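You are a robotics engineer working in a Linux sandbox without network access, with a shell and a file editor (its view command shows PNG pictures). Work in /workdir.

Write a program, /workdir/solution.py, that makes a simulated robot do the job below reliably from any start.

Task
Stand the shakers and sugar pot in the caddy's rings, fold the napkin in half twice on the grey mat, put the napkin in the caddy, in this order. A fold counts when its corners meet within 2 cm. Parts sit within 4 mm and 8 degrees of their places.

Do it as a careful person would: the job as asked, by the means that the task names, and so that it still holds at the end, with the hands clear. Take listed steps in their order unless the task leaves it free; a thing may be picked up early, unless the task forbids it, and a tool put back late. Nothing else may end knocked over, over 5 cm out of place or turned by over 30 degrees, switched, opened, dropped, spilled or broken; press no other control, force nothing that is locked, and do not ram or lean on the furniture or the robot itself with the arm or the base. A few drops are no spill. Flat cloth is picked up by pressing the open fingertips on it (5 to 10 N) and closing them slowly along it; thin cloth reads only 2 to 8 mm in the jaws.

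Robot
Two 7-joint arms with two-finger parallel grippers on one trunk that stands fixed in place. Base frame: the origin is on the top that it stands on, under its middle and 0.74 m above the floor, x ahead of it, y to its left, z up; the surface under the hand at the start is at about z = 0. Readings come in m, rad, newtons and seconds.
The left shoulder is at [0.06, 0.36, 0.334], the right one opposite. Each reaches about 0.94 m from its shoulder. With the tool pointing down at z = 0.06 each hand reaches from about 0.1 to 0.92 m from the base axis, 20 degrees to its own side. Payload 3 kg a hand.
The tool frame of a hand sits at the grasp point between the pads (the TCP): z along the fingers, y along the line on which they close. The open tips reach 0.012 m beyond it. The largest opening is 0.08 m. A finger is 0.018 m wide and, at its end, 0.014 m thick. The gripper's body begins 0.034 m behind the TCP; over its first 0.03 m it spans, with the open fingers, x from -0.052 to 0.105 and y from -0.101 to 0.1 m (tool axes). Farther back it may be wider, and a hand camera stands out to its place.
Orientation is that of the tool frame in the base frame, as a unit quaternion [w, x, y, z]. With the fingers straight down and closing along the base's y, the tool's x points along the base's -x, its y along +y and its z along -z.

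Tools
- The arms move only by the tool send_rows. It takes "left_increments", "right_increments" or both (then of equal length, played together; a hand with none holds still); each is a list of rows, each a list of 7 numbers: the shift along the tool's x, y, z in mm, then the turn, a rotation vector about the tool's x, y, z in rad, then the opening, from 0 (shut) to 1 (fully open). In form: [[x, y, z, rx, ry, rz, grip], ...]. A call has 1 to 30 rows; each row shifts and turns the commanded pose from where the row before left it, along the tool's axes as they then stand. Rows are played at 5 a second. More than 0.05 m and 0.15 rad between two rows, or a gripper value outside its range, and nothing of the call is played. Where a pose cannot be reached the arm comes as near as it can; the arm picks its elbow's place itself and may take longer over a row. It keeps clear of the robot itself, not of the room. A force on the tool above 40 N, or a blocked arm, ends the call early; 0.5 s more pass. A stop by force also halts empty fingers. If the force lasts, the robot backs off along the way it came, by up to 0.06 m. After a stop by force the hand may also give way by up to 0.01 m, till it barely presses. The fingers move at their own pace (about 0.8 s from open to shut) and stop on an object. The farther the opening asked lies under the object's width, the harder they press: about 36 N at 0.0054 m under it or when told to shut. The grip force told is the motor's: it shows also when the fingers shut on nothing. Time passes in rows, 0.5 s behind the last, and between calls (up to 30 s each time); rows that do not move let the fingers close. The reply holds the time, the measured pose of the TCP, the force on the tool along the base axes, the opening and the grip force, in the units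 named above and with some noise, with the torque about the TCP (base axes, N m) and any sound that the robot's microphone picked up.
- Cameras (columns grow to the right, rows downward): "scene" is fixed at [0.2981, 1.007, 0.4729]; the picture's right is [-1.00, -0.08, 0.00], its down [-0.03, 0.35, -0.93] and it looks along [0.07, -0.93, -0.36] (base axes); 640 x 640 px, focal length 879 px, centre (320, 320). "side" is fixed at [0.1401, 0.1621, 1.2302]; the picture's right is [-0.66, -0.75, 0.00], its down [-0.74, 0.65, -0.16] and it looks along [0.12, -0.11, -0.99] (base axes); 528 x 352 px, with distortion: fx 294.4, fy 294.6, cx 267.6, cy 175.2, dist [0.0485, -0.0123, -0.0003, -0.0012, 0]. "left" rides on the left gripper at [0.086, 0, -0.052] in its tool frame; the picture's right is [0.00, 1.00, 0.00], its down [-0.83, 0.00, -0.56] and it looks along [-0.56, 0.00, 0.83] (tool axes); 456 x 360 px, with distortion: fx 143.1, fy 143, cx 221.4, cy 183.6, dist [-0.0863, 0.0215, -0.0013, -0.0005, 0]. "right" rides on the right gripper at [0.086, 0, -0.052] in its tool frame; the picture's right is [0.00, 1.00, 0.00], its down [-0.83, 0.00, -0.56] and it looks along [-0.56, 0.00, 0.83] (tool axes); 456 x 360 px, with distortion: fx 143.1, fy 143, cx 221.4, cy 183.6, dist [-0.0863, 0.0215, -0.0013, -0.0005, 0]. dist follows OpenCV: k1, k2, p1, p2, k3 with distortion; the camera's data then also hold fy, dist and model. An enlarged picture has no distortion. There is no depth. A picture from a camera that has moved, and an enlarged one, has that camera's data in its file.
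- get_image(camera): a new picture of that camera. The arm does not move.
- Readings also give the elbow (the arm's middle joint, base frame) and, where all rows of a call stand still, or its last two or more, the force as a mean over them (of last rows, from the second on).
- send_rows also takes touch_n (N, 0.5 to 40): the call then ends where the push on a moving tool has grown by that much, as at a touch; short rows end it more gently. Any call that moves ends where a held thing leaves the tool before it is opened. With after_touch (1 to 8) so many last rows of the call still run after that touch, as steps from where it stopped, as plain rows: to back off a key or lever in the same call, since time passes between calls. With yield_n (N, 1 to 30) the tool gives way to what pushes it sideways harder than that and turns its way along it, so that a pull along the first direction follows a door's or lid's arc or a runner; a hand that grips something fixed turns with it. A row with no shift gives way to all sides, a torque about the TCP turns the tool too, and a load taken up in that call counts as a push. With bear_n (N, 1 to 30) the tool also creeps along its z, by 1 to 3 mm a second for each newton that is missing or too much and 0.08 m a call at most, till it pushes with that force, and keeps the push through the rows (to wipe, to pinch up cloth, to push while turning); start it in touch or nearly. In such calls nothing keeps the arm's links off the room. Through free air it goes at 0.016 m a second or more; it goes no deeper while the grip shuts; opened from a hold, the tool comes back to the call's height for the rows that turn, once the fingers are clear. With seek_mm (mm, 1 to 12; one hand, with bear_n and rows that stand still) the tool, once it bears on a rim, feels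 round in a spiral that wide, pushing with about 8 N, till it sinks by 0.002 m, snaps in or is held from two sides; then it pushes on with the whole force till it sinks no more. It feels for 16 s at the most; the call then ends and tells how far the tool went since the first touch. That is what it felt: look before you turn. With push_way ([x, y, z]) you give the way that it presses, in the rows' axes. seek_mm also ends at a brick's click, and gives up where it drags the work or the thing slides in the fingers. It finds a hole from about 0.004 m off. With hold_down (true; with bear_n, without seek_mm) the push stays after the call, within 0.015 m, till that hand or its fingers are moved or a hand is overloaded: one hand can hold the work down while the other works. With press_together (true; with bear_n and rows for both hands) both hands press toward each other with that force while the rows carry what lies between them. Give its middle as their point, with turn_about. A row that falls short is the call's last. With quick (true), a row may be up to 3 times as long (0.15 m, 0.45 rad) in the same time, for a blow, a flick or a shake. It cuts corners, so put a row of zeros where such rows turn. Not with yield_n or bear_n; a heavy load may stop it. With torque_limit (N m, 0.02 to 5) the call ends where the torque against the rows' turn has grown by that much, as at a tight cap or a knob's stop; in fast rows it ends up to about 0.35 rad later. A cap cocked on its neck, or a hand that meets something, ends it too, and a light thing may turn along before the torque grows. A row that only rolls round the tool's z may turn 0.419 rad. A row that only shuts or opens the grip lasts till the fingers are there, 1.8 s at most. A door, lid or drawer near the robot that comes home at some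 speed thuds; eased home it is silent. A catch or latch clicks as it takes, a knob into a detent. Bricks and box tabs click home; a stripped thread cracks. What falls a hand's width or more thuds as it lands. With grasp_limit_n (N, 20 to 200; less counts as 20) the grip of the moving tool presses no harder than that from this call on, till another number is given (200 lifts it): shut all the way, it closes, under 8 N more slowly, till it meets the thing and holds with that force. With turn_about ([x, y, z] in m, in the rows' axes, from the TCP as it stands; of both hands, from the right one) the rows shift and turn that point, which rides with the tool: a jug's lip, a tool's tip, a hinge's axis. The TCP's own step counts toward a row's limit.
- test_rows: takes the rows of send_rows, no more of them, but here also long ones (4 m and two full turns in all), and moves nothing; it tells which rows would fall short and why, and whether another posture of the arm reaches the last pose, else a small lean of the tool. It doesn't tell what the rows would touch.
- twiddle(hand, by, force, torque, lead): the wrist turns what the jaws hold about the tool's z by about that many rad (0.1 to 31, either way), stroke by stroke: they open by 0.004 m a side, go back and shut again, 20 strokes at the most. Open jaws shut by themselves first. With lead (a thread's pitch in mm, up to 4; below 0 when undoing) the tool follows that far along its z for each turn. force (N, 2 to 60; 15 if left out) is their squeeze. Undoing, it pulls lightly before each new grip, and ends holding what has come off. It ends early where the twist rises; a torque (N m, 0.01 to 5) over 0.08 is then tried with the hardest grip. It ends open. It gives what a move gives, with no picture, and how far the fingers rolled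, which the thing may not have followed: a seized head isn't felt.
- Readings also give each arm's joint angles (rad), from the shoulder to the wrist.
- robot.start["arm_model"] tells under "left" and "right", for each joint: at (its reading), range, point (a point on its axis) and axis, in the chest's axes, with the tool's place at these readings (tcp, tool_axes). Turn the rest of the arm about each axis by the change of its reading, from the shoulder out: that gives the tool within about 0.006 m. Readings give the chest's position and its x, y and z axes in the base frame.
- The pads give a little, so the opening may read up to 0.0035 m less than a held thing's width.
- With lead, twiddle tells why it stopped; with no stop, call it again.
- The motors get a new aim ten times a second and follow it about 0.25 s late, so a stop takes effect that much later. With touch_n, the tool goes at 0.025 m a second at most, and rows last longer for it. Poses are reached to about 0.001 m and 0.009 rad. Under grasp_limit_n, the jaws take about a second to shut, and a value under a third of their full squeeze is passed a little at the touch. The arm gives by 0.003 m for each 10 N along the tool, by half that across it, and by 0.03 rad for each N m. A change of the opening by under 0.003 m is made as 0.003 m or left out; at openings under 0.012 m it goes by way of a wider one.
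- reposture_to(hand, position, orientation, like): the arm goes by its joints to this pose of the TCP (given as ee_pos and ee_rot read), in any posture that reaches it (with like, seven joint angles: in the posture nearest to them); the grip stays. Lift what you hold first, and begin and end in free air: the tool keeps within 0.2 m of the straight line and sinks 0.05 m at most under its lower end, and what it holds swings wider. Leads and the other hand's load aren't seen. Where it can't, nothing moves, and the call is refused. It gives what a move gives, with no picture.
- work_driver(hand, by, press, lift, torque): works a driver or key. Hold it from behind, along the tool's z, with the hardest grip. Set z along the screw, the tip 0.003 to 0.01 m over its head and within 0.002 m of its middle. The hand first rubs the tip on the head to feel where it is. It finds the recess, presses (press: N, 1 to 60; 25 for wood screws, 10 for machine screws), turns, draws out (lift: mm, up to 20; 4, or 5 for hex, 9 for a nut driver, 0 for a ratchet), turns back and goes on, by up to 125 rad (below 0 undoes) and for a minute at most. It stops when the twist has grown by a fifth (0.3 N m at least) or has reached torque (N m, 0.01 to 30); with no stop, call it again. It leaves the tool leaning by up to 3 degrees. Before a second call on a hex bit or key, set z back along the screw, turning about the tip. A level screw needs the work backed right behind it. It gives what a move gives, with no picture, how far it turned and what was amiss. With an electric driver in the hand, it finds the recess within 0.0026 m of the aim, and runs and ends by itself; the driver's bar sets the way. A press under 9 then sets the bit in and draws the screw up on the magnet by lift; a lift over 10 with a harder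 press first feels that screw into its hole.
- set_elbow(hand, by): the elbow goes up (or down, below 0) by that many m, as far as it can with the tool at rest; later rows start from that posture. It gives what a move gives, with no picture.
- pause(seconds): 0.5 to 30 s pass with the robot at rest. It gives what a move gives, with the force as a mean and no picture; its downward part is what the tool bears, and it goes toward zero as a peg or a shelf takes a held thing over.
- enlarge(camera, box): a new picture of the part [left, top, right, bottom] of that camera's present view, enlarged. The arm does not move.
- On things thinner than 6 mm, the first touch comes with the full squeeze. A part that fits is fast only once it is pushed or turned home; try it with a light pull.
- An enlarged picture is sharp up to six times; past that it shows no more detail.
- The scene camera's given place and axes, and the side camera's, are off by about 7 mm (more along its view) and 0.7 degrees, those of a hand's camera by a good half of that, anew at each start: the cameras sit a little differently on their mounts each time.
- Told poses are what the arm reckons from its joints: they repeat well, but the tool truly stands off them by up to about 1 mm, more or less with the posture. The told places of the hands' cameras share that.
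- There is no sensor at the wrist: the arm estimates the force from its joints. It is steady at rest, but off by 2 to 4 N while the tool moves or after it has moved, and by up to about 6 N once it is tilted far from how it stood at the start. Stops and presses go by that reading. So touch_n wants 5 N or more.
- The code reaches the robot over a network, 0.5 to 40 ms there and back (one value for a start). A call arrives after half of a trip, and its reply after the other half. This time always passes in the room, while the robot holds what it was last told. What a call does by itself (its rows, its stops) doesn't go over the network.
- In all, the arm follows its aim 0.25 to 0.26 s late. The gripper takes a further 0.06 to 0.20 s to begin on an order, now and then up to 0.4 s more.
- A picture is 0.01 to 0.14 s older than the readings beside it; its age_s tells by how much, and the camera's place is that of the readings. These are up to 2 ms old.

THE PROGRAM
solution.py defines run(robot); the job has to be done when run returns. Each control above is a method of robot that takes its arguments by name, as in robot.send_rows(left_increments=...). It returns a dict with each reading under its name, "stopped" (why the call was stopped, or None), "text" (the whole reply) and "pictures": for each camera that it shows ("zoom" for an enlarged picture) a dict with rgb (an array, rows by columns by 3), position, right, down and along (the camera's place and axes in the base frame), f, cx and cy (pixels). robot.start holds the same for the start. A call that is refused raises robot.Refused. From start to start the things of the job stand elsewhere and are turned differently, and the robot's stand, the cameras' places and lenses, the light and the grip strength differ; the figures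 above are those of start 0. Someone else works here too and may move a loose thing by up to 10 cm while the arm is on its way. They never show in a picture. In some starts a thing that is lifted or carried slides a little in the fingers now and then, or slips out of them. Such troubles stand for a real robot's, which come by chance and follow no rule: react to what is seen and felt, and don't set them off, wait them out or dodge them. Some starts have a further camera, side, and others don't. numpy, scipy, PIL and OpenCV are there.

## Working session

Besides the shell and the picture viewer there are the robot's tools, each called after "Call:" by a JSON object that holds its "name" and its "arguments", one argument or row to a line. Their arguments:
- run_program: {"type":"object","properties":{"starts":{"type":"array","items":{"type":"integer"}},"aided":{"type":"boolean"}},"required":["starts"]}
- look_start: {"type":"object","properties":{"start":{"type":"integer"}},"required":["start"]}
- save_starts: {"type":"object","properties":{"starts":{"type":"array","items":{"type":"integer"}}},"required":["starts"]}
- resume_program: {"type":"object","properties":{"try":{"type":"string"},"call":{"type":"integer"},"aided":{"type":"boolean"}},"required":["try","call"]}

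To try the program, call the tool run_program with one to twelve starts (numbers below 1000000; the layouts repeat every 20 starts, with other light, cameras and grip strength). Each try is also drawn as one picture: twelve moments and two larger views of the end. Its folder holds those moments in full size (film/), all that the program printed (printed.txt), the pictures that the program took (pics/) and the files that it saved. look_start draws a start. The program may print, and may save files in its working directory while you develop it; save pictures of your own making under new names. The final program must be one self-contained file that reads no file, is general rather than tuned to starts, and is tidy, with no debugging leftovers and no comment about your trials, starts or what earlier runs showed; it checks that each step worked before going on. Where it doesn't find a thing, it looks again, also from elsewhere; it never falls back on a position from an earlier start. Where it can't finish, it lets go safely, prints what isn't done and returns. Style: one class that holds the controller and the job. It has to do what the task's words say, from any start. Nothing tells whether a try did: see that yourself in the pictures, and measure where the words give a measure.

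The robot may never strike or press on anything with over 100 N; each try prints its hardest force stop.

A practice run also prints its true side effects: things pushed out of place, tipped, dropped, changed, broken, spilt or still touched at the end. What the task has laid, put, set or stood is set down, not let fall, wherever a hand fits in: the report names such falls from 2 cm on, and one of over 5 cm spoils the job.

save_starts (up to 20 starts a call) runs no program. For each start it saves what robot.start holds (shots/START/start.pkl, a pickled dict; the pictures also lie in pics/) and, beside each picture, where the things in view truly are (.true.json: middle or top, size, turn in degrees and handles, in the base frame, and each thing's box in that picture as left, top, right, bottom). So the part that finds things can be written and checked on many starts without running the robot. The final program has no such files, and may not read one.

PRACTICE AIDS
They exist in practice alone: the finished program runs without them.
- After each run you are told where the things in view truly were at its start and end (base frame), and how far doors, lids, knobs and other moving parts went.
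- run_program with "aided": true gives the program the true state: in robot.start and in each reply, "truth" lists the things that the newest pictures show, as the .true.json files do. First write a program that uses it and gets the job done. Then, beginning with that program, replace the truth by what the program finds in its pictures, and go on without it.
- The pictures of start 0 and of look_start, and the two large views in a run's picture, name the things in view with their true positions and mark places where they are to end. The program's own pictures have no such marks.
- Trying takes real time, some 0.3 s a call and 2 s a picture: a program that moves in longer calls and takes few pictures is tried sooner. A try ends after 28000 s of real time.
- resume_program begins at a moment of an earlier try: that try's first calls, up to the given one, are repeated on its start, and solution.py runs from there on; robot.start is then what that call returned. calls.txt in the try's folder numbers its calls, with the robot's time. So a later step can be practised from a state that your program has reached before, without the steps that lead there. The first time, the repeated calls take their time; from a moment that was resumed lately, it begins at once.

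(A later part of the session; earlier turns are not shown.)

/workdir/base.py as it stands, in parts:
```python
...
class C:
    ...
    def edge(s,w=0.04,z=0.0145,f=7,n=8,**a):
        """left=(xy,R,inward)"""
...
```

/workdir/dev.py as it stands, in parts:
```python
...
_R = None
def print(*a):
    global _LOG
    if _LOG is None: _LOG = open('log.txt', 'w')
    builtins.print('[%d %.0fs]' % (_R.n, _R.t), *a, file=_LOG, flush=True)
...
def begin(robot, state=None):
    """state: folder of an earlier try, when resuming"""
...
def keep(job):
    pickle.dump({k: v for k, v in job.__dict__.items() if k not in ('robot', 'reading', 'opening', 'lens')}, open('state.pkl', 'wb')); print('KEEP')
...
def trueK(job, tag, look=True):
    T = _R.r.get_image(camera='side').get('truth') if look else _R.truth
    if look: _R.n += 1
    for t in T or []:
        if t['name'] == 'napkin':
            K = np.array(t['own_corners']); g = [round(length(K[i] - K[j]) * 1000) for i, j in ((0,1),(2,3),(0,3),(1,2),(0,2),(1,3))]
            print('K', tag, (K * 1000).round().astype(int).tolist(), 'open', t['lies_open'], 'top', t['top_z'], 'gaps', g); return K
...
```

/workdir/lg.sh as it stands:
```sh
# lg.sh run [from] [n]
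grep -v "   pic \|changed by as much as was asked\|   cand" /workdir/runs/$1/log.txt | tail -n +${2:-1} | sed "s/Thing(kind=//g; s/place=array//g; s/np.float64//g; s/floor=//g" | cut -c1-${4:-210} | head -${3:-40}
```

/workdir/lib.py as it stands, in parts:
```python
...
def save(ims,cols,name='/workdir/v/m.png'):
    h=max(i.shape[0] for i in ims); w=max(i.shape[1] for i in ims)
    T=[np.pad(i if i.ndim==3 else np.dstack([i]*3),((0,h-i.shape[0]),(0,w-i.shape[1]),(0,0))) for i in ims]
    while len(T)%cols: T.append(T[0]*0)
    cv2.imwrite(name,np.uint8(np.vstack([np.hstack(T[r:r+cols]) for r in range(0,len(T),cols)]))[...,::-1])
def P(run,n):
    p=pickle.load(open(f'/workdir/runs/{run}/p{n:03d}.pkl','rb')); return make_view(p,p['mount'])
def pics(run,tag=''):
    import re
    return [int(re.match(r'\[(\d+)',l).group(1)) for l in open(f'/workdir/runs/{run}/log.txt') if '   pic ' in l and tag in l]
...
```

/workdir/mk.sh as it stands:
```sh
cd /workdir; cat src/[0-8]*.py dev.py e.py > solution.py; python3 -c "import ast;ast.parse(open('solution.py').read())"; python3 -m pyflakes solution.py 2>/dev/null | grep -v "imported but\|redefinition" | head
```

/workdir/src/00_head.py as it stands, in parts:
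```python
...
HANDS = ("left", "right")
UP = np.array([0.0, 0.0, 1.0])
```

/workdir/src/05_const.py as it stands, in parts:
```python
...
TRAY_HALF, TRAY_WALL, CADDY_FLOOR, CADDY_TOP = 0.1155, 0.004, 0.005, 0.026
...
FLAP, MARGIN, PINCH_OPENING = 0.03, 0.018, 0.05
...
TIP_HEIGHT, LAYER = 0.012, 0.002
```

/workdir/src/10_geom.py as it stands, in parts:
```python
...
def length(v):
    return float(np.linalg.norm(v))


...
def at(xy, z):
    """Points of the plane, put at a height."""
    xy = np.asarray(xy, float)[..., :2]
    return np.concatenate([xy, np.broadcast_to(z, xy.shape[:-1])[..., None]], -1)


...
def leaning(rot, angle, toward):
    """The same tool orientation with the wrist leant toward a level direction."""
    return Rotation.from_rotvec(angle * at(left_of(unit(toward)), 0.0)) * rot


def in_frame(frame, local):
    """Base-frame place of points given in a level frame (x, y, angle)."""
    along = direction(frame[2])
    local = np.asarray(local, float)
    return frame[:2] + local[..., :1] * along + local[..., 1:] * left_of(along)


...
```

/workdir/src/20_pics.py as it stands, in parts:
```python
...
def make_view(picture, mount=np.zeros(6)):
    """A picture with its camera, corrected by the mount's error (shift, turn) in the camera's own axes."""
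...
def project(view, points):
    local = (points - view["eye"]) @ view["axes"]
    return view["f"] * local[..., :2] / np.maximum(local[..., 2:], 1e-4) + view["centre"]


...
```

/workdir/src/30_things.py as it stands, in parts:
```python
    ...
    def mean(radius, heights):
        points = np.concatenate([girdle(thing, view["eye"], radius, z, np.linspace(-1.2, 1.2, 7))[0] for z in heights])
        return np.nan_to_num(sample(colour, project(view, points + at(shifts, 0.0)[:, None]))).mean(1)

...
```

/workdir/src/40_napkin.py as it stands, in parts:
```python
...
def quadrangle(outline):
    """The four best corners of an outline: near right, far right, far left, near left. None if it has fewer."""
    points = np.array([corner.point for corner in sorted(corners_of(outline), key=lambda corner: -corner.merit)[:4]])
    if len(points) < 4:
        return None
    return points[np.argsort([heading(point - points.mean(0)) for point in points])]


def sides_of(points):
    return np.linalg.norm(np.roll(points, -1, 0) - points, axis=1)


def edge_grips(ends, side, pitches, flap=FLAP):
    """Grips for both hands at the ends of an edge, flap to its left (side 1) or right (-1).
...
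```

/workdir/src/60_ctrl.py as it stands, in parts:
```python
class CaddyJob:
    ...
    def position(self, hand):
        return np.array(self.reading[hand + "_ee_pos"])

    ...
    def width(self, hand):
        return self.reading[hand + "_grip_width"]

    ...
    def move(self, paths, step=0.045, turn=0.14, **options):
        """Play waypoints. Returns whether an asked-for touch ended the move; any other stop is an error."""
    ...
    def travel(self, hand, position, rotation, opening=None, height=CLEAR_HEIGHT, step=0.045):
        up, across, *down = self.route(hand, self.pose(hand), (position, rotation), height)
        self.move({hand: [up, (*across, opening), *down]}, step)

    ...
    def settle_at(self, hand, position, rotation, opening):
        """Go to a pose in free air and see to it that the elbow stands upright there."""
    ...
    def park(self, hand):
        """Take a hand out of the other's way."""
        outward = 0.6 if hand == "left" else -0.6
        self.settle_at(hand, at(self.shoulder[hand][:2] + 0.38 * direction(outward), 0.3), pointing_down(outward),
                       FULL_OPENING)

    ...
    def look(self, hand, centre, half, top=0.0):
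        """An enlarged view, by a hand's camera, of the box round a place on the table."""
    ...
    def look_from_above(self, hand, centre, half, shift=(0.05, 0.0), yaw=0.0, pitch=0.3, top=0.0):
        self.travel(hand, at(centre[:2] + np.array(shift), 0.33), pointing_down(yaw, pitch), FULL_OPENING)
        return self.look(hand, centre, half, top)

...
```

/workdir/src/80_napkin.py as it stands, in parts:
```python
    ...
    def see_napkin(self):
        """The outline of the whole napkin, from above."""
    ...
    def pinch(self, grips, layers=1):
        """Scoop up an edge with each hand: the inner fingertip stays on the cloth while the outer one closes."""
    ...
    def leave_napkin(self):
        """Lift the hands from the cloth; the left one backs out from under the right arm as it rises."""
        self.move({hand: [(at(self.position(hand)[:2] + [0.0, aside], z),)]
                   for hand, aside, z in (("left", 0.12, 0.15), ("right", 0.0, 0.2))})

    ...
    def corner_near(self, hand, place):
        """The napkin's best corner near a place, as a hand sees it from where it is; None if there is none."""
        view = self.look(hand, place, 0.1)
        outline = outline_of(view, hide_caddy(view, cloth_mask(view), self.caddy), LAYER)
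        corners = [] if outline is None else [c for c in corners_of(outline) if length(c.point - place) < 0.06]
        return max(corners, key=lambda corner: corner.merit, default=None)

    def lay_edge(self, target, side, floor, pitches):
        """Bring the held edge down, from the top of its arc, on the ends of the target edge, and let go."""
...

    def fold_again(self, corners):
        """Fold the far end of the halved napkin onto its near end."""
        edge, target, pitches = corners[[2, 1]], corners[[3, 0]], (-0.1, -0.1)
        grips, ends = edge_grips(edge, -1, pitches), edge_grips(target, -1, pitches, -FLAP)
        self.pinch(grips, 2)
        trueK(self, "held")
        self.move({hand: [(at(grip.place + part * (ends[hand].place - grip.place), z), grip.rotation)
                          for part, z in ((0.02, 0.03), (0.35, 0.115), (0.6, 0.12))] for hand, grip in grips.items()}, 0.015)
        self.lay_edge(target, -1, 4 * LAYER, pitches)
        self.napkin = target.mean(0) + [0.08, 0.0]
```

View /workdir/runs/032_start2/film.png

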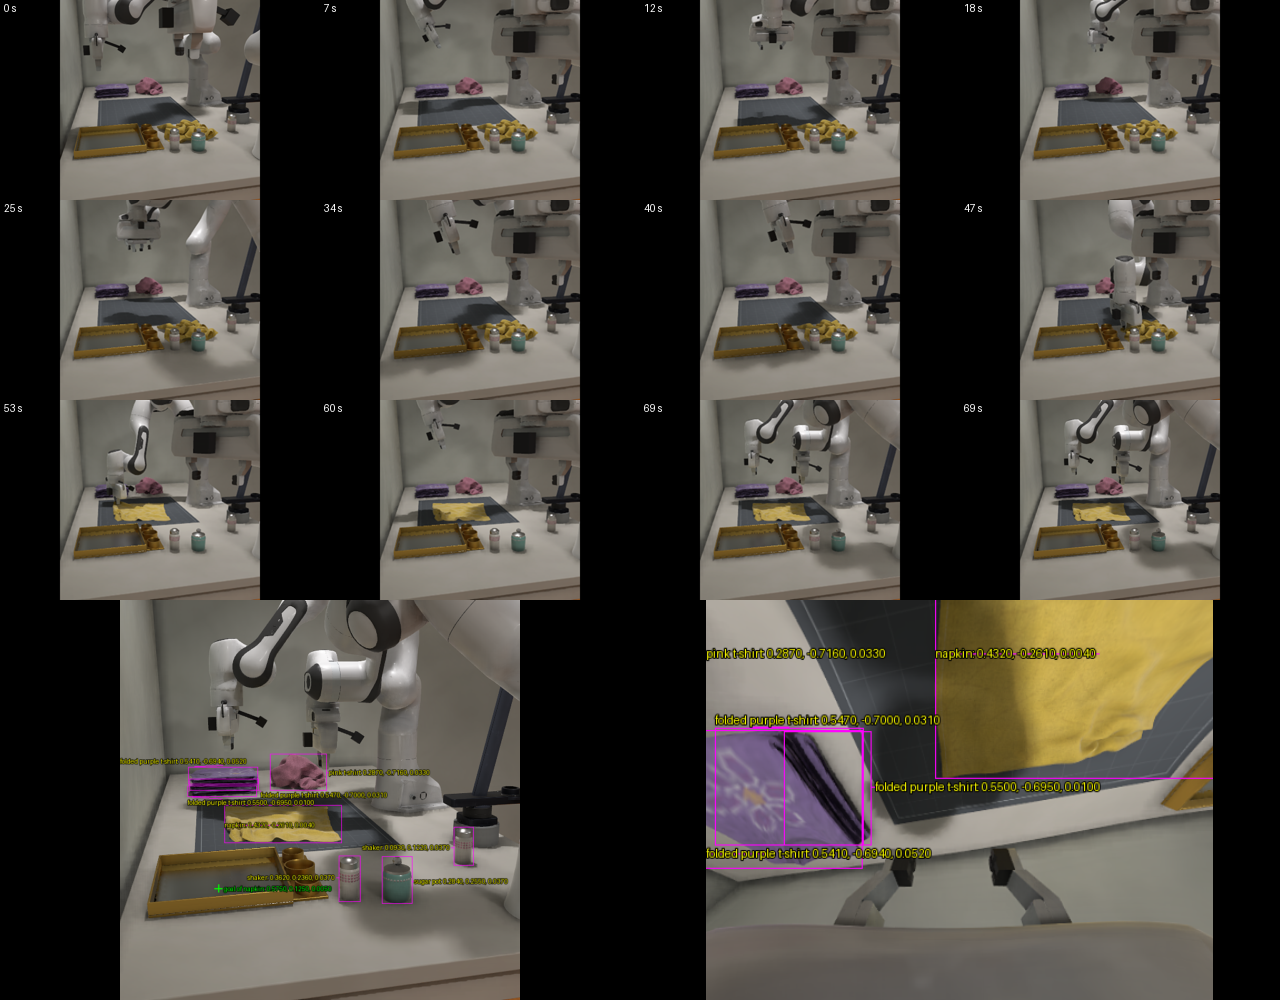

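```bash
cd /workdir
python3 - <<'EOF'
import re
p='src/80_napkin.py'; s=open(p).read()
i=s.index("    def fold_again(self")
s=s[:i]+'''    def carry_edge(self, grips, stations, step):
        """Take both hands, as they grip an edge, through stations: how far inward of their grips, and how high."""
        self.move({hand: [(at(grip.place + inward * grip.inward, z), grip.rotation) for inward, z in stations]
                   for hand, grip in grips.items()}, step)

    def fold_again(self, corners):
        """Fold the far end of the halved napkin onto its near end, after drawing that away from the trunk."""
        grips = edge_grips(corners[[2, 1]], -1, SIDE_BY_SIDE)
        self.pinch(grips, 2)
        trueK(self, "held")
        trail = np.clip(grips["right"].place[0] - 0.36, 0.19, 0.265)
        height = np.interp(trail, (0.19, 0.245, 0.265), (0.2, 0.13, 0.1))
        self.carry_edge(grips, ((0.0, 0.03), (0.0, height), (max(trail - 0.175, 0.03), 0.125), (trail - 0.135, 0.12)), 0.015)
        expected = [corner + (FLAP + trail) * grip.inward for corner, grip in zip(corners[[2, 1]], grips.values())]
        seen = [self.corner_near(hand, place) for hand, place in zip(HANDS, expected)]
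        print("near", np.round(np.array(expected) * 1000).tolist(), [c and ((c.point * 1000).round(), round(c.merit, 2)) for c in seen])
        trueK(self, "mid", False)
        target = [place if corner is None else corner.point for place, corner in zip(expected, seen)]
        self.lay_edge(target, -1, 4 * LAYER, SIDE_BY_SIDE)
        self.napkin = np.mean(target, 0) + [0.08, 0.0]

    def put_in_caddy(self, corners):
        """Lift the folded napkin by its last fold and lay it out in the tray, from the rings onward."""
        grips = edge_grips(corners[[2, 1]], -1, SIDE_BY_SIDE)
        sides = sides_of(corners)
        depth, half = (sides[0] + sides[2]) / 2, sides[1] / 2
        ends = edge_grips([in_frame(self.caddy, (depth / 2, side * half)) for side in (1, -1)], -1, SIDE_BY_SIDE)
        self.pinch(grips, 4)
        trueK(self, "held")
        self.carry_edge(grips, ((0.0, 0.04), (0.04, 0.12), (0.04, 0.26)), 0.02)
        self.carry_edge(ends, ((0.135, 0.26), (0.135, 0.19)), 0.025)
        trueK(self, "over")
        self.carry_edge(ends, ((0.135, 0.165), (0.09, 0.135), (0.03, 0.075), (0.0, 0.04), (0.0, TIP_HEIGHT + CADDY_FLOOR + 4 * LAYER)), 0.015)
        trueK(self, "laid")
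        self.move({hand: [(None, None, 0.008), (None, None, 0.024), (None, None, 0.05), (None,), (at(self.position(hand), 0.06),)] for hand in HANDS}, 0.03)
        self.leave_napkin()
        self.napkin = self.caddy[:2]
'''
open(p,'w').write(s)
p='src/05_const.py'; s=open(p).read()
s+="# The wrists' lean when the hands stand back to back on a short edge.\nSIDE_BY_SIDE = (-0.15, -0.15)\n"
open(p,'w').write(s)
EOF
cat > e.py <<'EOF'
@guarded
def run(robot):
    job=begin(robot,'/workdir/runs/032_start1')
    o=job.see_napkin(); K=trueK(job,'fold1',False); Q=quadrangle(o); print('Q',(Q*1000).round().astype(int).tolist(),sides_of(Q))
    job.fold_again(Q)
    o=job.see_napkin(); K=trueK(job,'fold2',False); Q=quadrangle(o); print('Q',(Q*1000).round().astype(int).tolist(),sides_of(Q))
    keep(job)
    job.put_in_caddy(Q)
    job.park('left'); job.look_from_above('right',job.caddy,0.15,(0.0,0.0)); trueK(job,'end',False)
EOF
sh mk.sh
```

```text
(no output)
```

Call:
{"name": "resume_program", "arguments": {
  "try": "032_start1",
  "call": 70,
  "aided": true
}}

```text
start 1: the program ran to its end; ended at 229 s after 38 calls; force stops 0; side effects: none; picture: runs/034_start1/film.png
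truly, at the start (base frame, m): shaker middle [0.232, 0.28, 0.037], turned 112.0 degrees; shaker middle [0.421, 0.312, 0.037], turned 122.0 degrees; sugar pot middle [0.34, 0.346, 0.037], turned 117.0 degrees; napkin middle [0.276, 0.108, 0.014], its own corners [[0.219, 0.187, 0.001], [0.19, 0.031, 0.001], [0.351, 0.022, 0.001], [0.353, 0.205, 0.001]], 30% lying open; grey mat top [0.4, -0.285, 0.0], turned 90.0 degrees; caddy top [0.575, 0.125, 0.005], turned 90.0 degrees; caddy middle [0.544, 0.125, 0.013], turned 90.0 degrees
truly, at the end (base frame, m): shaker middle [0.232, 0.28, 0.037], turned 112.0 degrees; shaker middle [0.421, 0.312, 0.037], turned 122.0 degrees; sugar pot middle [0.34, 0.346, 0.037], turned 117.0 degrees; napkin middle [0.567, 0.145, 0.015], its own corners [[0.488, 0.106, 0.014], [0.472, 0.118, 0.016], [0.499, 0.058, 0.011], [0.517, 0.086, 0.006]], 26% lying open; grey mat top [0.4, -0.285, 0.0], turned 90.0 degrees; caddy top [0.575, 0.125, 0.005], turned 90.0 degrees; caddy middle [0.544, 0.125, 0.013], turned 90.0 degrees
```

```bash
cd /workdir && sh lg.sh 034_start1 1 40 230; cat > pv.py <<'EOF'
from lib import *
# pv.py cols size run n n n ... (raw pictures; run may be repeated)
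cols,size=int(sys.argv[1]),int(sys.argv[2]); ims=[]
for a in sys.argv[3:]:
    if 'start' in a: run=a; continue
    for n in (pics(run,a) if not a.isdigit() else [int(a)]):
        im=np.uint8(P(run,n)['rgb']); s=size/max(im.shape[:2]); im=cv2.resize(im,None,fx=s,fy=s,interpolation=cv2.INTER_AREA)
        cv2.putText(im,run[9:]+':%d'%n,(3,12),0,.45,(255,255,255)); ims.append(im)
save(ims,cols)
EOF
python3 pv.py 3 480 034_start1 right left
```

```text
[3 146s] K fold1 [[296, -237, 17], [622, -221, 16], [622, -235, 1], [295, -232, 2]] open 0.51 top 0.017 gaps [326, 327, 16, 21, 326, 327]
[3 146s] Q [[295, -240], [623, -234], [642, -73], [289, -78]] [0.3285 0.162  0.3531 0.1622]
[8 162s] pinch [(array([ 0.6089, -0.0897,  0.0251]), 0.0018), (array([ 0.5954, -0.2115,  0.0255]), 0.0048)]
[9 162s] K held [[299, -231, 17], [595, -223, 15], [594, -230, 11], [298, -226, 2]] open 0.48 top 0.028 gaps [296, 296, 16, 8, 295, 297]
[12 166s] near [[378.0, -43.0], [359.0, -204.0]] [(array([339., -88.]), (0.45)), (array([ 343., -226.]), (0.91))]
[12 166s] K mid [[349, -231, 17], [497, -214, 111], [496, -219, 107], [348, -227, 2]] open 0.31 top 0.123 gaps [176, 182, 16, 6, 173, 185]
[14 169s] K laid [[339, -236, 17], [375, -219, 16], [375, -225, 12], [336, -227, 3]] open 0.26 top 0.03 gaps [40, 40, 17, 7, 38, 42]
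[16 172s] K opened [[337, -238, 12], [351, -220, 17], [369, -229, 16], [336, -227, 3]] open 0.26 top 0.028 gaps [23, 36, 14, 20, 33, 22]
[21 184s] K fold2 [[337, -239, 10], [342, -220, 15], [352, -227, 15], [336, -227, 3]] open 0.26 top 0.027 gaps [20, 20, 14, 12, 20, 15]
[21 184s] Q [[338, -242], [503, -253], [510, -78], [350, -73]] [0.1655 0.1745 0.16   0.169 ]
[21 184s] KEEP
[27 201s] pinch [(array([ 0.4788, -0.0969,  0.027 ]), 0.0024), (array([ 0.4735, -0.2314,  0.026 ]), 0.0098)]
[28 201s] K held [[323, -226, 9], [337, -215, 15], [349, -226, 15], [323, -214, 3]] open 0.24 top 0.034 gaps [19, 31, 13, 16, 27, 18]
[31 208s] K over [[486, 106, 6], [467, 115, 11], [475, 54, 57], [504, 73, 11]] open 0.08 top 0.196 gaps [22, 58, 38, 77, 74, 56]
[33 212s] K laid [[489, 106, 16], [473, 119, 18], [502, 58, 14], [517, 87, 6]] open 0.23 top 0.043 gaps [21, 34, 35, 68, 50, 56]
[38 229s] K end [[488, 106, 14], [472, 118, 16], [499, 58, 11], [517, 86, 6]] open 0.26 top 0.039 gaps [20, 34, 36, 66, 49, 56]
```

View /workdir/v/m.png

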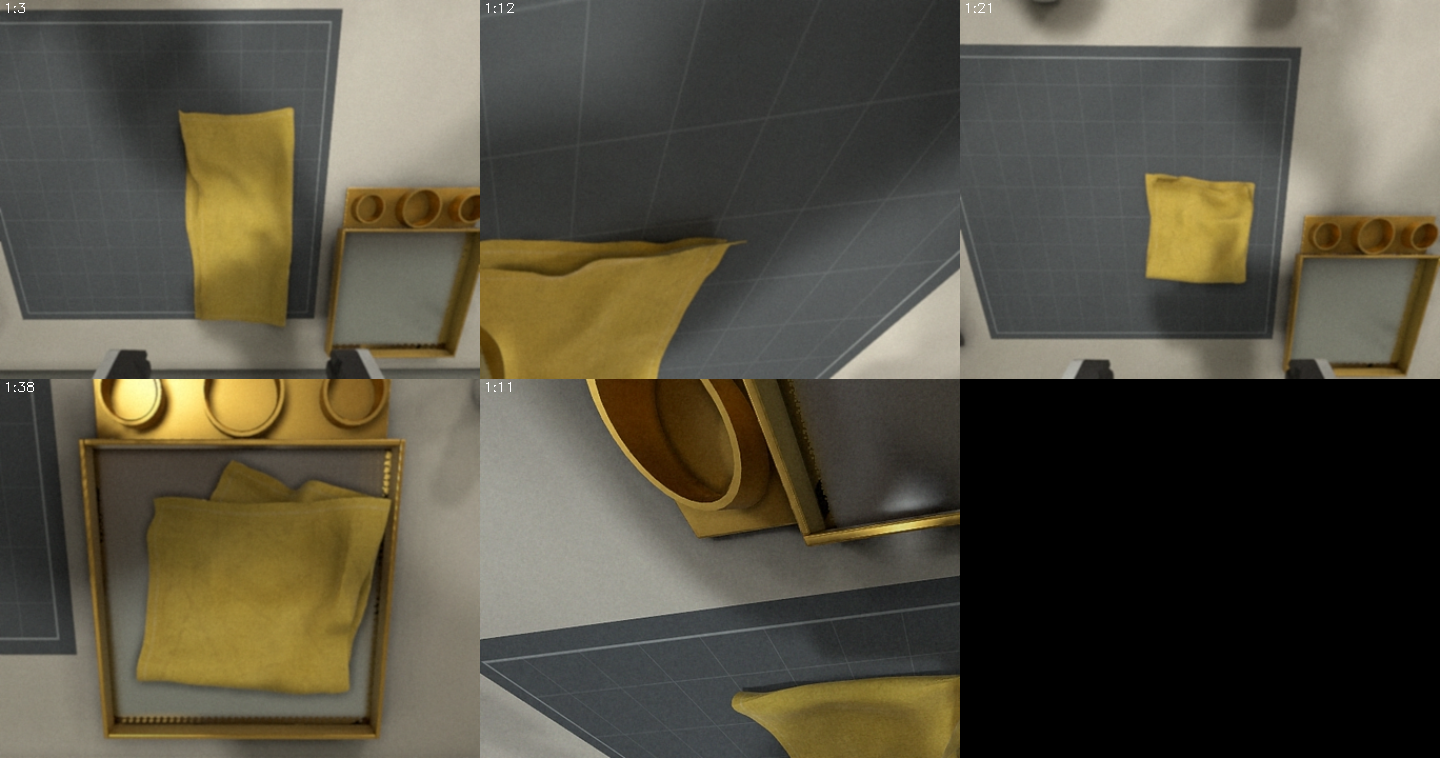

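```bash
cd /workdir && ls runs/034_start1/film runs/034_start1/pics | head -50; grep -n "" runs/034_start1/calls.txt | tail -14
```

```text
runs/034_start1/film:
00_132s.png
01_142s.png
02_150s.png
03_158s.png
04_169s.png
05_180s.png
06_180s.png
07_191s.png
08_201s.png
09_212s.png
10_226s.png
11_229s.png

runs/034_start1/pics:
094_zoom.json
094_zoom.png
097_zoom.json
097_zoom.png
105_side.json
105_side.png
107_zoom.json
107_zoom.png
108_zoom.json
108_zoom.png
111_side.json
111_side.png
113_side.json
113_side.png
119_zoom.json
119_zoom.png
128_side.json
128_side.png
131_side.json
131_side.png
134_side.json
134_side.png
140_zoom.json
140_zoom.png
95:95 197.2 s send_rows
96:96 199.9 s send_rows
97:97 201.3 s send_rows
98:98 201.3 s get_image
99:99 204.7 s send_rows
100:100 208.2 s send_rows
101:101 208.2 s get_image
102:102 212.1 s send_rows
103:103 212.1 s get_image
104:104 220.4 s send_rows
105:105 221.8 s send_rows
106:106 225.9 s send_rows
107:107 229.3 s send_rows
108:108 229.3 s enlarge
```

```bash
cd /workdir && cat >> dev.py <<'EOF'
def snap(job, point, half, cam='scene'):
    v = make_view(_R.start['pictures'][cam]); c = project(v, np.array(point, float)); r = v['f'] * half / length(point - v['eye'])
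    size = np.array(v['rgb'].shape[1::-1]); box = np.r_[np.clip(c - r, 0, size - 20), np.clip(c + r, 20, size)]
    job.robot.enlarge(camera=cam, box=box.astype(int).tolist())
def between(job): return (job.position('left') + job.position('right')) / 2
EOF
cat > e.py <<'EOF'
@guarded
def run(robot):
    job=begin(robot,'/workdir/runs/034_start1'); self=job
    Q=np.array([[338, -242], [503, -253], [510, -78], [350, -73]])/1000
    grips = edge_grips(Q[[2, 1]], -1, SIDE_BY_SIDE)
    def pics(tag,half=0.06):
        for h in HANDS: job.look(h,job.position(h),half,0.03)
        trueK(job,tag,False)
    self.pinch(grips, 4); pics('held')
    self.carry_edge(grips, ((0.0, 0.04), (0.02, 0.08)), 0.02); pics('up',0.12)
    self.carry_edge(grips, ((0.04, 0.12), (0.04, 0.26)), 0.02); snap(job,between(job)-0.1*UP,0.14)
    job.robot.get_image(camera='right'); trueK(job,'hang',False)
EOF
sh mk.sh
```

```text
(no output)
```

Call:
{"name": "resume_program", "arguments": {
  "try": "034_start1",
  "call": 91,
  "aided": true
}}

```text
start 1: the program ran to its end; ended at 207 s after 15 calls; force stops 0; side effects: spring napkin is still touched; picture: runs/035_start1/film.png
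truly, at the start (base frame, m): shaker middle [0.232, 0.28, 0.037], turned 112.0 degrees; shaker middle [0.421, 0.312, 0.037], turned 122.0 degrees; sugar pot middle [0.34, 0.346, 0.037], turned 117.0 degrees; napkin middle [0.276, 0.108, 0.014], its own corners [[0.219, 0.187, 0.001], [0.19, 0.031, 0.001], [0.351, 0.022, 0.001], [0.353, 0.205, 0.001]], 30% lying open; grey mat top [0.4, -0.285, 0.0], turned 90.0 degrees; caddy top [0.575, 0.125, 0.005], turned 90.0 degrees; caddy middle [0.544, 0.125, 0.013], turned 90.0 degrees
truly, at the end (base frame, m): shaker middle [0.232, 0.28, 0.037], turned 112.0 degrees; shaker middle [0.421, 0.312, 0.037], turned 122.0 degrees; sugar pot middle [0.34, 0.346, 0.037], turned 117.0 degrees; napkin middle [0.434, -0.146, 0.179], its own corners [[0.432, -0.198, 0.072], [0.41, -0.196, 0.091], [0.417, -0.234, 0.125], [0.439, -0.211, 0.081]], 7% lying open; grey mat top [0.4, -0.285, 0.0], turned 90.0 degrees; caddy top [0.575, 0.125, 0.005], turned 90.0 degrees; caddy middle [0.544, 0.125, 0.013], turned 90.0 degrees
```

```bash
cd /workdir && sh lg.sh 035_start1 1 40 230; python3 pv.py 3 480 035_start1 pic
```

```text
[7 203s] pinch [(array([ 0.4784, -0.0961,  0.0254]), 0.0024), (array([ 0.4722, -0.2317,  0.0261]), 0.0097)]
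[9 203s] K held [[325, -230, 10], [337, -218, 15], [349, -229, 15], [324, -217, 3]] open 0.23 top 0.033 gaps [18, 30, 15, 16, 25, 18]
[12 204s] K up [[334, -231, 9], [345, -218, 15], [356, -230, 15], [333, -218, 3]] open 0.2 top 0.087 gaps [18, 29, 14, 16, 23, 17]
[15 207s] K hang [[432, -198, 72], [410, -196, 91], [417, -234, 125], [439, -211, 81]] open 0.07 top 0.267 gaps [29, 54, 17, 51, 66, 34]
```

View /workdir/v/m.png

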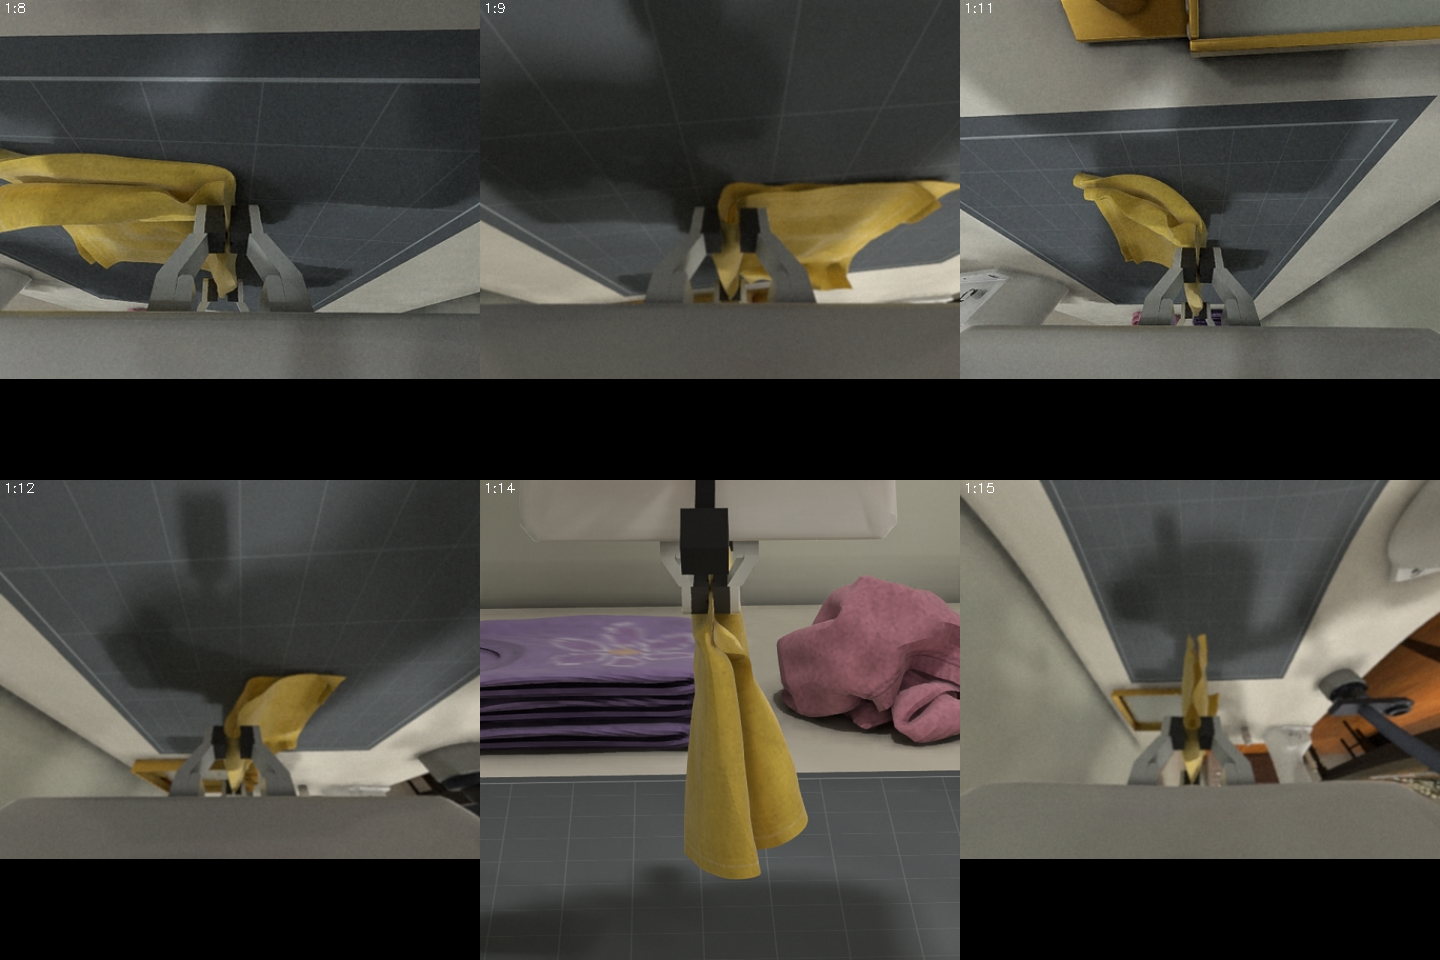

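```bash
cd /workdir && cat >> dev.py <<'EOF'
def variant(first):
    import os
    return max(int(d[:3]) for d in os.listdir('/workdir/runs') if d[:3].isdigit() and os.path.exists('/workdir/runs/' + d + '/calls.txt')) + 1 - first
EOF
cat > e.py <<'EOF'
@guarded
def run(robot):
    job=begin(robot,'/workdir/runs/034_start1'); self=job
    Q=np.array([[338, -242], [503, -253], [510, -78], [350, -73]])/1000
    k=variant(36)
    flap,w,tilt,bear,shift=[(0.03,0.05,0.02,10,1),(0.055,0.036,0.0,8,0),(0.02,0.04,0.04,12,1),(0.04,0.06,0.04,12,1)][k]
    print('V',k,flap,w,tilt,bear,shift)
    grips = edge_grips(Q[[2, 1]], -1, SIDE_BY_SIDE, flap)
    def pics(tag,half=0.06):
        for h in HANDS: job.look(h,job.position(h),half,0.03)
        trueK(job,tag,False)
    starts = {hand: grip.place - grip.inward * w / 2 for hand, grip in grips.items()}
    rotations = {hand: leaning(grip.rotation, tilt, -grip.inward) for hand, grip in grips.items()}
    self.settle_at("right", at(starts["right"], 0.18), rotations["right"], w)
    self.travel("left", at(starts["left"], 0.1), rotations["left"], w, 0.13)
    low = TIP_HEIGHT + LAYER * 3
    self.move({hand: [(at(starts[hand], low + z),) for z in (0.04, 0.02, 0.008, 0.004, 0.002)] for hand in grips})
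    self.move({hand: [(None,)] * 6 for hand in grips}, bear_n=bear); print('z',[job.position(h)[2] for h in HANDS]); 
    self.move({hand: [(self.position(hand) + at(grip.inward, 0.0) * part * w / 2*shift, None, (1 - part) * w) for part in np.arange(1, 9) / 8]
               for hand, grip in grips.items()}, bear_n=bear, grasp_limit_n=200)
    self.move({hand: [(self.position(hand) + z * UP,) for z in (0.006, 0.014)] for hand in grips})
    print("pinch", [(self.position(hand), self.width(hand)) for hand in grips]); pics('held')
    self.carry_edge(grips, ((0.0, 0.04), (0.02, 0.08),(0.04, 0.12), (0.04, 0.26)), 0.02); snap(job,between(job)-0.1*UP,0.14)
    trueK(job,'hang',False)
EOF
sh mk.sh
```

```text
(no output)
```

Call:
{"name": "resume_program", "arguments": {
  "try": "034_start1",
  "call": 91,
  "aided": true
}}

```text
start 1: the program ran to its end; ended at 208 s after 12 calls; force stops 0; side effects: spring napkin is still touched; picture: runs/036_start1/film.png
truly, at the start (base frame, m): shaker middle [0.232, 0.28, 0.037], turned 112.0 degrees; shaker middle [0.421, 0.312, 0.037], turned 122.0 degrees; sugar pot middle [0.34, 0.346, 0.037], turned 117.0 degrees; napkin middle [0.276, 0.108, 0.014], its own corners [[0.219, 0.187, 0.001], [0.19, 0.031, 0.001], [0.351, 0.022, 0.001], [0.353, 0.205, 0.001]], 30% lying open; grey mat top [0.4, -0.285, 0.0], turned 90.0 degrees; caddy top [0.575, 0.125, 0.005], turned 90.0 degrees; caddy middle [0.544, 0.125, 0.013], turned 90.0 degrees
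truly, at the end (base frame, m): shaker middle [0.232, 0.28, 0.037], turned 112.0 degrees; shaker middle [0.421, 0.312, 0.037], turned 122.0 degrees; sugar pot middle [0.34, 0.346, 0.037], turned 117.0 degrees; napkin middle [0.433, -0.139, 0.173], its own corners [[0.432, -0.173, 0.055], [0.415, -0.16, 0.066], [0.414, -0.206, 0.115], [0.435, -0.211, 0.08]], 7% lying open; grey mat top [0.4, -0.285, 0.0], turned 90.0 degrees; caddy top [0.575, 0.125, 0.005], turned 90.0 degrees; caddy middle [0.544, 0.125, 0.013], turned 90.0 degrees
```

Call:
{"name": "resume_program", "arguments": {
  "try": "034_start1",
  "call": 91,
  "aided": true
}}

```text
start 1: the program ran to its end; ended at 203 s after 7 calls; force stops 0; side effects: spring napkin is still touched; picture: runs/037_start1/film.png
truly, at the start (base frame, m): shaker middle [0.232, 0.28, 0.037], turned 112.0 degrees; shaker middle [0.421, 0.312, 0.037], turned 122.0 degrees; sugar pot middle [0.34, 0.346, 0.037], turned 117.0 degrees; napkin middle [0.276, 0.108, 0.014], its own corners [[0.219, 0.187, 0.001], [0.19, 0.031, 0.001], [0.351, 0.022, 0.001], [0.353, 0.205, 0.001]], 30% lying open; grey mat top [0.4, -0.285, 0.0], turned 90.0 degrees; caddy top [0.575, 0.125, 0.005], turned 90.0 degrees; caddy middle [0.544, 0.125, 0.013], turned 90.0 degrees
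truly, at the end (base frame, m): shaker middle [0.232, 0.28, 0.037], turned 112.0 degrees; shaker middle [0.421, 0.312, 0.037], turned 122.0 degrees; sugar pot middle [0.34, 0.346, 0.037], turned 117.0 degrees; napkin middle [0.424, -0.154, 0.004], its own corners [[0.332, -0.234, 0.011], [0.336, -0.211, 0.015], [0.364, -0.227, 0.017], [0.332, -0.223, 0.003]], 25% lying open; grey mat top [0.4, -0.285, 0.0], turned 90.0 degrees; caddy top [0.575, 0.125, 0.005], turned 90.0 degrees; caddy middle [0.544, 0.125, 0.013], turned 90.0 degrees
EXC ar_n=bear, grasp_limit_n=200)
               ^^^^^^^^^^^^^^^^^^^^^^^^^^^^^^^^^^^^^^^^^^^^^^^^^^^^^^^^^^^^^^^^^
  File "solution.py", line 619, in move
    raise RuntimeError(stopped)
RuntimeError: stopped in row 7 (left hand): the held thing left the tool; the commanded pose is now the measured one
```

Call:
{"name": "resume_program", "arguments": {
  "try": "034_start1",
  "call": 91,
  "aided": true
}}

```text
start 1: the program ran to its end; ended at 207 s after 12 calls; force stops 0; side effects: spring napkin is still touched; picture: runs/038_start1/film.png
truly, at the start (base frame, m): shaker middle [0.232, 0.28, 0.037], turned 112.0 degrees; shaker middle [0.421, 0.312, 0.037], turned 122.0 degrees; sugar pot middle [0.34, 0.346, 0.037], turned 117.0 degrees; napkin middle [0.276, 0.108, 0.014], its own corners [[0.219, 0.187, 0.001], [0.19, 0.031, 0.001], [0.351, 0.022, 0.001], [0.353, 0.205, 0.001]], 30% lying open; grey mat top [0.4, -0.285, 0.0], turned 90.0 degrees; caddy top [0.575, 0.125, 0.005], turned 90.0 degrees; caddy middle [0.544, 0.125, 0.013], turned 90.0 degrees
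truly, at the end (base frame, m): shaker middle [0.232, 0.28, 0.037], turned 112.0 degrees; shaker middle [0.421, 0.312, 0.037], turned 122.0 degrees; sugar pot middle [0.34, 0.346, 0.037], turned 117.0 degrees; napkin middle [0.443, -0.145, 0.168], its own corners [[0.432, -0.172, 0.055], [0.42, -0.17, 0.068], [0.431, -0.239, 0.113], [0.444, -0.219, 0.078]], 8% lying open; grey mat top [0.4, -0.285, 0.0], turned 90.0 degrees; caddy top [0.575, 0.125, 0.005], turned 90.0 degrees; caddy middle [0.544, 0.125, 0.013], turned 90.0 degrees
```

```bash
cd /workdir && for r in 036 037 038; do sh lg.sh ${r}_start1 1 40 200; done; python3 pv.py 3 400 036_start1 pic 037_start1 pic 038_start1 pic
```

```text
[1 185s] V 0 0.03 0.05 0.02 10 1
[6 200s] z [(0.0145), (0.0144)]
[8 204s] pinch [(array([ 0.4789, -0.0979,  0.0249]), 0.0032), (array([ 0.4742, -0.2329,  0.0241]), 0.0018)]
[10 204s] K held [[318, -224, 10], [325, -207, 15], [342, -218, 16], [320, -213, 3]] open 0.24 top 0.032 gaps [19, 26, 13, 20, 25, 14]
[12 208s] K hang [[432, -173, 55], [415, -160, 66], [414, -206, 115], [435, -211, 80]] open 0.07 top 0.265 gaps [24, 41, 46, 67, 71, 57]
[1 185s] V 1 0.055 0.036 0.0 8 0
[6 199s] z [(0.0161), (0.0156)]
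[7 203s]    >> run stopped in row 7 (left hand): the held thing left the tool; the commanded pose is now the measured one
[7 203s] Traceback (most recent call last):
  File "solution.py", line 1262, in run
    try: f(robot)
         ~^^^^^^^
  File "solution.py", line 1301, in run
    self.move({hand: [(self.position(hand) + at(grip.inward, 0.0) * part * w / 2*shift, None, (1 - part) * w) for part in np.arange(1, 9) / 8]
    ~~~~~~~~~^^^^^^^^^^^^^^^^^^^^^^^^^^^^^^^^^^^^^^^^^^^^^^^^^^^^^^^^^^^^^^^^^^^^^^^^^^^^^^^^^^^^^^^^^^^^^^^^^^^^^^^^^^^^^^^^^^^^^^^^^^^^^^^^^
               for hand, grip in grips.items()}, bear_n=bear, grasp_limit_n=200)
               ^^^^^^^^^^^^^^^^^^^^^^^^^^^^^^^^^^^^^^^^^^^^^^^^^^^^^^^^^^^^^^^^^
  File "solution.py", line 619, in move
    raise RuntimeError(stopped)
RuntimeError: stopped in row 7 (left hand): the held thing left the tool; the commanded pose is now the measured one

[1 185s] V 2 0.02 0.04 0.04 12 1
[6 200s] z [(0.0145), (0.0145)]
[8 203s] pinch [(array([ 0.4897, -0.0971,  0.0218]), 0.0025), (array([ 0.4828, -0.2322,  0.0233]), 0.0019)]
[10 203s] K held [[326, -231, 9], [333, -214, 15], [348, -229, 15], [325, -219, 3]] open 0.24 top 0.024 gaps [19, 28, 13, 21, 23, 15]
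[12 207s] K hang [[432, -172, 55], [420, -170, 68], [431, -239, 113], [444, -219, 78]] open 0.08 top 0.26 gaps [18, 42, 54, 83, 89, 55]
```

View /workdir/v/m.png

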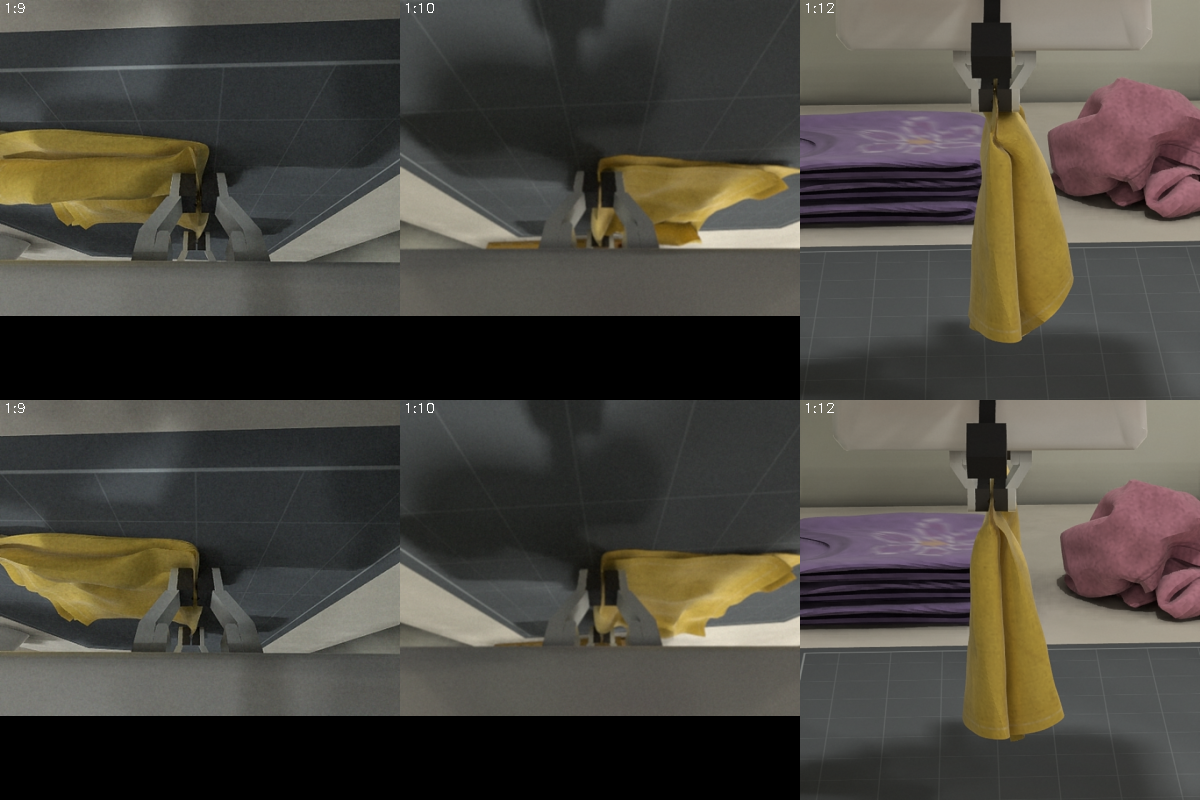

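```bash
cd /workdir
cat > e.py <<'EOF'
@guarded
def run(robot):
    job=begin(robot,'/workdir/runs/032_start1'); self=job
    Q=np.array([[295, -240], [623, -234], [642, -73], [289, -78]])/1000
    k=variant(39)
    w,bear=[(0.06,8),(0.08,8)][k]
    print('V',k,w,bear)
    grips = edge_grips([(Q[2]+Q[3])/2,(Q[0]+Q[1])/2], -1, SIDE_BY_SIDE, 0.0)
    def pics(tag,half=0.06):
        for h in HANDS: job.look(h,job.position(h),half,0.03)
        trueK(job,tag,False)
    self.settle_at("right", at(grips["right"].place, 0.18), grips["right"].rotation, w)
    self.travel("left", at(grips["left"].place, 0.1), grips["left"].rotation, w, 0.13)
    self.carry_edge(grips,[(0,0.016+z) for z in (0.04, 0.02, 0.008, 0.004, 0.002)],0.045)
    self.move({hand: [(None,)] * 4+[(None, None, (1 - part) * w) for part in np.arange(1, 11) / 10] for hand, grip in grips.items()}, bear_n=bear, grasp_limit_n=200)
    self.move({hand: [(self.position(hand) + z * UP,) for z in (0.006, 0.014)] for hand in grips})
    print("pinch", [(self.position(hand), self.width(hand)) for hand in grips]); pics('held')
    self.carry_edge(grips, ((0.0, 0.04), (0.0, 0.2)), 0.02); snap(job,between(job)-0.08*UP,0.14)
    trueK(job,'hang',False)
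    self.carry_edge(grips, ((0.11, 0.19),(0.11, 0.165), (0.06, 0.135), (-0.01, 0.075), (-0.05, 0.04), (-0.055, 0.02)), 0.015); snap(job,between(job)-[0.07,0,0],0.12)
    trueK(job,'laid',False)
    self.move({hand: [(None, None, 0.008), (None, None, 0.016), (None, None, 0.03), (None,), (at(self.position(hand), 0.06),)] for hand in HANDS}, 0.02); pics('open',0.08)
    keep(job)
EOF
sh mk.sh
```

```text
(no output)
```

Call:
{"name": "resume_program", "arguments": {
  "try": "032_start1",
  "call": 70,
  "aided": true
}}

```text
start 1: the program ran to its end; ended at 178 s after 15 calls; force stops 0; side effects: none; picture: runs/039_start1/film.png
truly, at the start (base frame, m): shaker middle [0.232, 0.28, 0.037], turned 112.0 degrees; shaker middle [0.421, 0.312, 0.037], turned 122.0 degrees; sugar pot middle [0.34, 0.346, 0.037], turned 117.0 degrees; napkin middle [0.276, 0.108, 0.014], its own corners [[0.219, 0.187, 0.001], [0.19, 0.031, 0.001], [0.351, 0.022, 0.001], [0.353, 0.205, 0.001]], 30% lying open; grey mat top [0.4, -0.285, 0.0], turned 90.0 degrees; caddy top [0.575, 0.125, 0.005], turned 90.0 degrees; caddy middle [0.544, 0.125, 0.013], turned 90.0 degrees
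truly, at the end (base frame, m): shaker middle [0.232, 0.28, 0.037], turned 112.0 degrees; shaker middle [0.421, 0.312, 0.037], turned 122.0 degrees; sugar pot middle [0.34, 0.346, 0.037], turned 117.0 degrees; napkin middle [0.475, -0.147, 0.007], its own corners [[0.378, -0.239, 0.013], [0.427, -0.18, 0.001], [0.401, -0.199, 0.001], [0.382, -0.235, 0.002]], 27% lying open; grey mat top [0.4, -0.285, 0.0], turned 90.0 degrees; caddy top [0.575, 0.125, 0.005], turned 90.0 degrees; caddy middle [0.544, 0.125, 0.013], turned 90.0 degrees
```

Call:
{"name": "resume_program", "arguments": {
  "try": "032_start1",
  "call": 70,
  "aided": true
}}

```text
start 1: the program ran to its end; ended at 183 s after 15 calls; force stops 0; side effects: none; picture: runs/040_start1/film.png
truly, at the start (base frame, m): shaker middle [0.232, 0.28, 0.037], turned 112.0 degrees; shaker middle [0.421, 0.312, 0.037], turned 122.0 degrees; sugar pot middle [0.34, 0.346, 0.037], turned 117.0 degrees; napkin middle [0.276, 0.108, 0.014], its own corners [[0.219, 0.187, 0.001], [0.19, 0.031, 0.001], [0.351, 0.022, 0.001], [0.353, 0.205, 0.001]], 30% lying open; grey mat top [0.4, -0.285, 0.0], turned 90.0 degrees; caddy top [0.575, 0.125, 0.005], turned 90.0 degrees; caddy middle [0.544, 0.125, 0.013], turned 90.0 degrees
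truly, at the end (base frame, m): shaker middle [0.232, 0.28, 0.037], turned 112.0 degrees; shaker middle [0.421, 0.312, 0.037], turned 122.0 degrees; sugar pot middle [0.34, 0.346, 0.037], turned 117.0 degrees; napkin middle [0.478, -0.155, 0.004], its own corners [[0.39, -0.25, 0.013], [0.429, -0.211, 0.001], [0.405, -0.228, 0.006], [0.412, -0.224, 0.001]], 28% lying open; grey mat top [0.4, -0.285, 0.0], turned 90.0 degrees; caddy top [0.575, 0.125, 0.005], turned 90.0 degrees; caddy middle [0.544, 0.125, 0.013], turned 90.0 degrees
```

```bash
cd /workdir && for r in 039 040; do sh lg.sh ${r}_start1 1 12 200; done; python3 pv.py 6 300 039_start1 pic 040_start1 pic
```

```text
[1 145s] V 0 0.06 8
[6 166s] pinch [(array([ 0.4652, -0.0947,  0.0248]), 0.0024), (array([ 0.4589, -0.2174,  0.0253]), 0.0028)]
[8 166s] K held [[324, -235, 17], [594, -211, 16], [595, -226, 1], [323, -232, 2]] open 0.41 top 0.04 gaps [271, 272, 15, 21, 272, 272]
[10 168s] K hang [[434, -239, 50], [487, -196, 51], [470, -213, 50], [459, -240, 51]] open 0.08 top 0.216 gaps [68, 29, 25, 24, 44, 52]
[12 174s] K laid [[378, -240, 14], [427, -180, 1], [400, -200, 1], [382, -235, 2]] open 0.26 top 0.035 gaps [79, 39, 14, 34, 47, 71]
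[15 178s] K open [[378, -239, 13], [427, -180, 1], [401, -199, 1], [382, -235, 2]] open 0.27 top 0.042 gaps [78, 41, 12, 32, 48, 71]
[15 178s] KEEP
[1 145s] V 1 0.08 8
[6 167s] pinch [(array([ 0.4653, -0.0942,  0.0238]), 0.0026), (array([ 0.4591, -0.2171,  0.0249]), 0.003)]
[8 167s] K held [[334, -239, 16], [582, -222, 17], [582, -237, 1], [336, -235, 3]] open 0.39 top 0.043 gaps [249, 246, 14, 22, 248, 247]
[10 169s] K hang [[437, -235, 51], [483, -211, 62], [467, -231, 60], [461, -228, 51]] open 0.08 top 0.218 gaps [53, 11, 25, 26, 32, 30]
[12 175s] K laid [[391, -248, 16], [428, -210, 1], [405, -226, 7], [412, -223, 1]] open 0.23 top 0.042 gaps [55, 10, 36, 29, 28, 21]
[15 183s] K open [[390, -250, 13], [429, -211, 1], [405, -228, 6], [412, -224, 1]] open 0.28 top 0.029 gaps [56, 9, 36, 30, 28, 21]
[15 183s] KEEP
```

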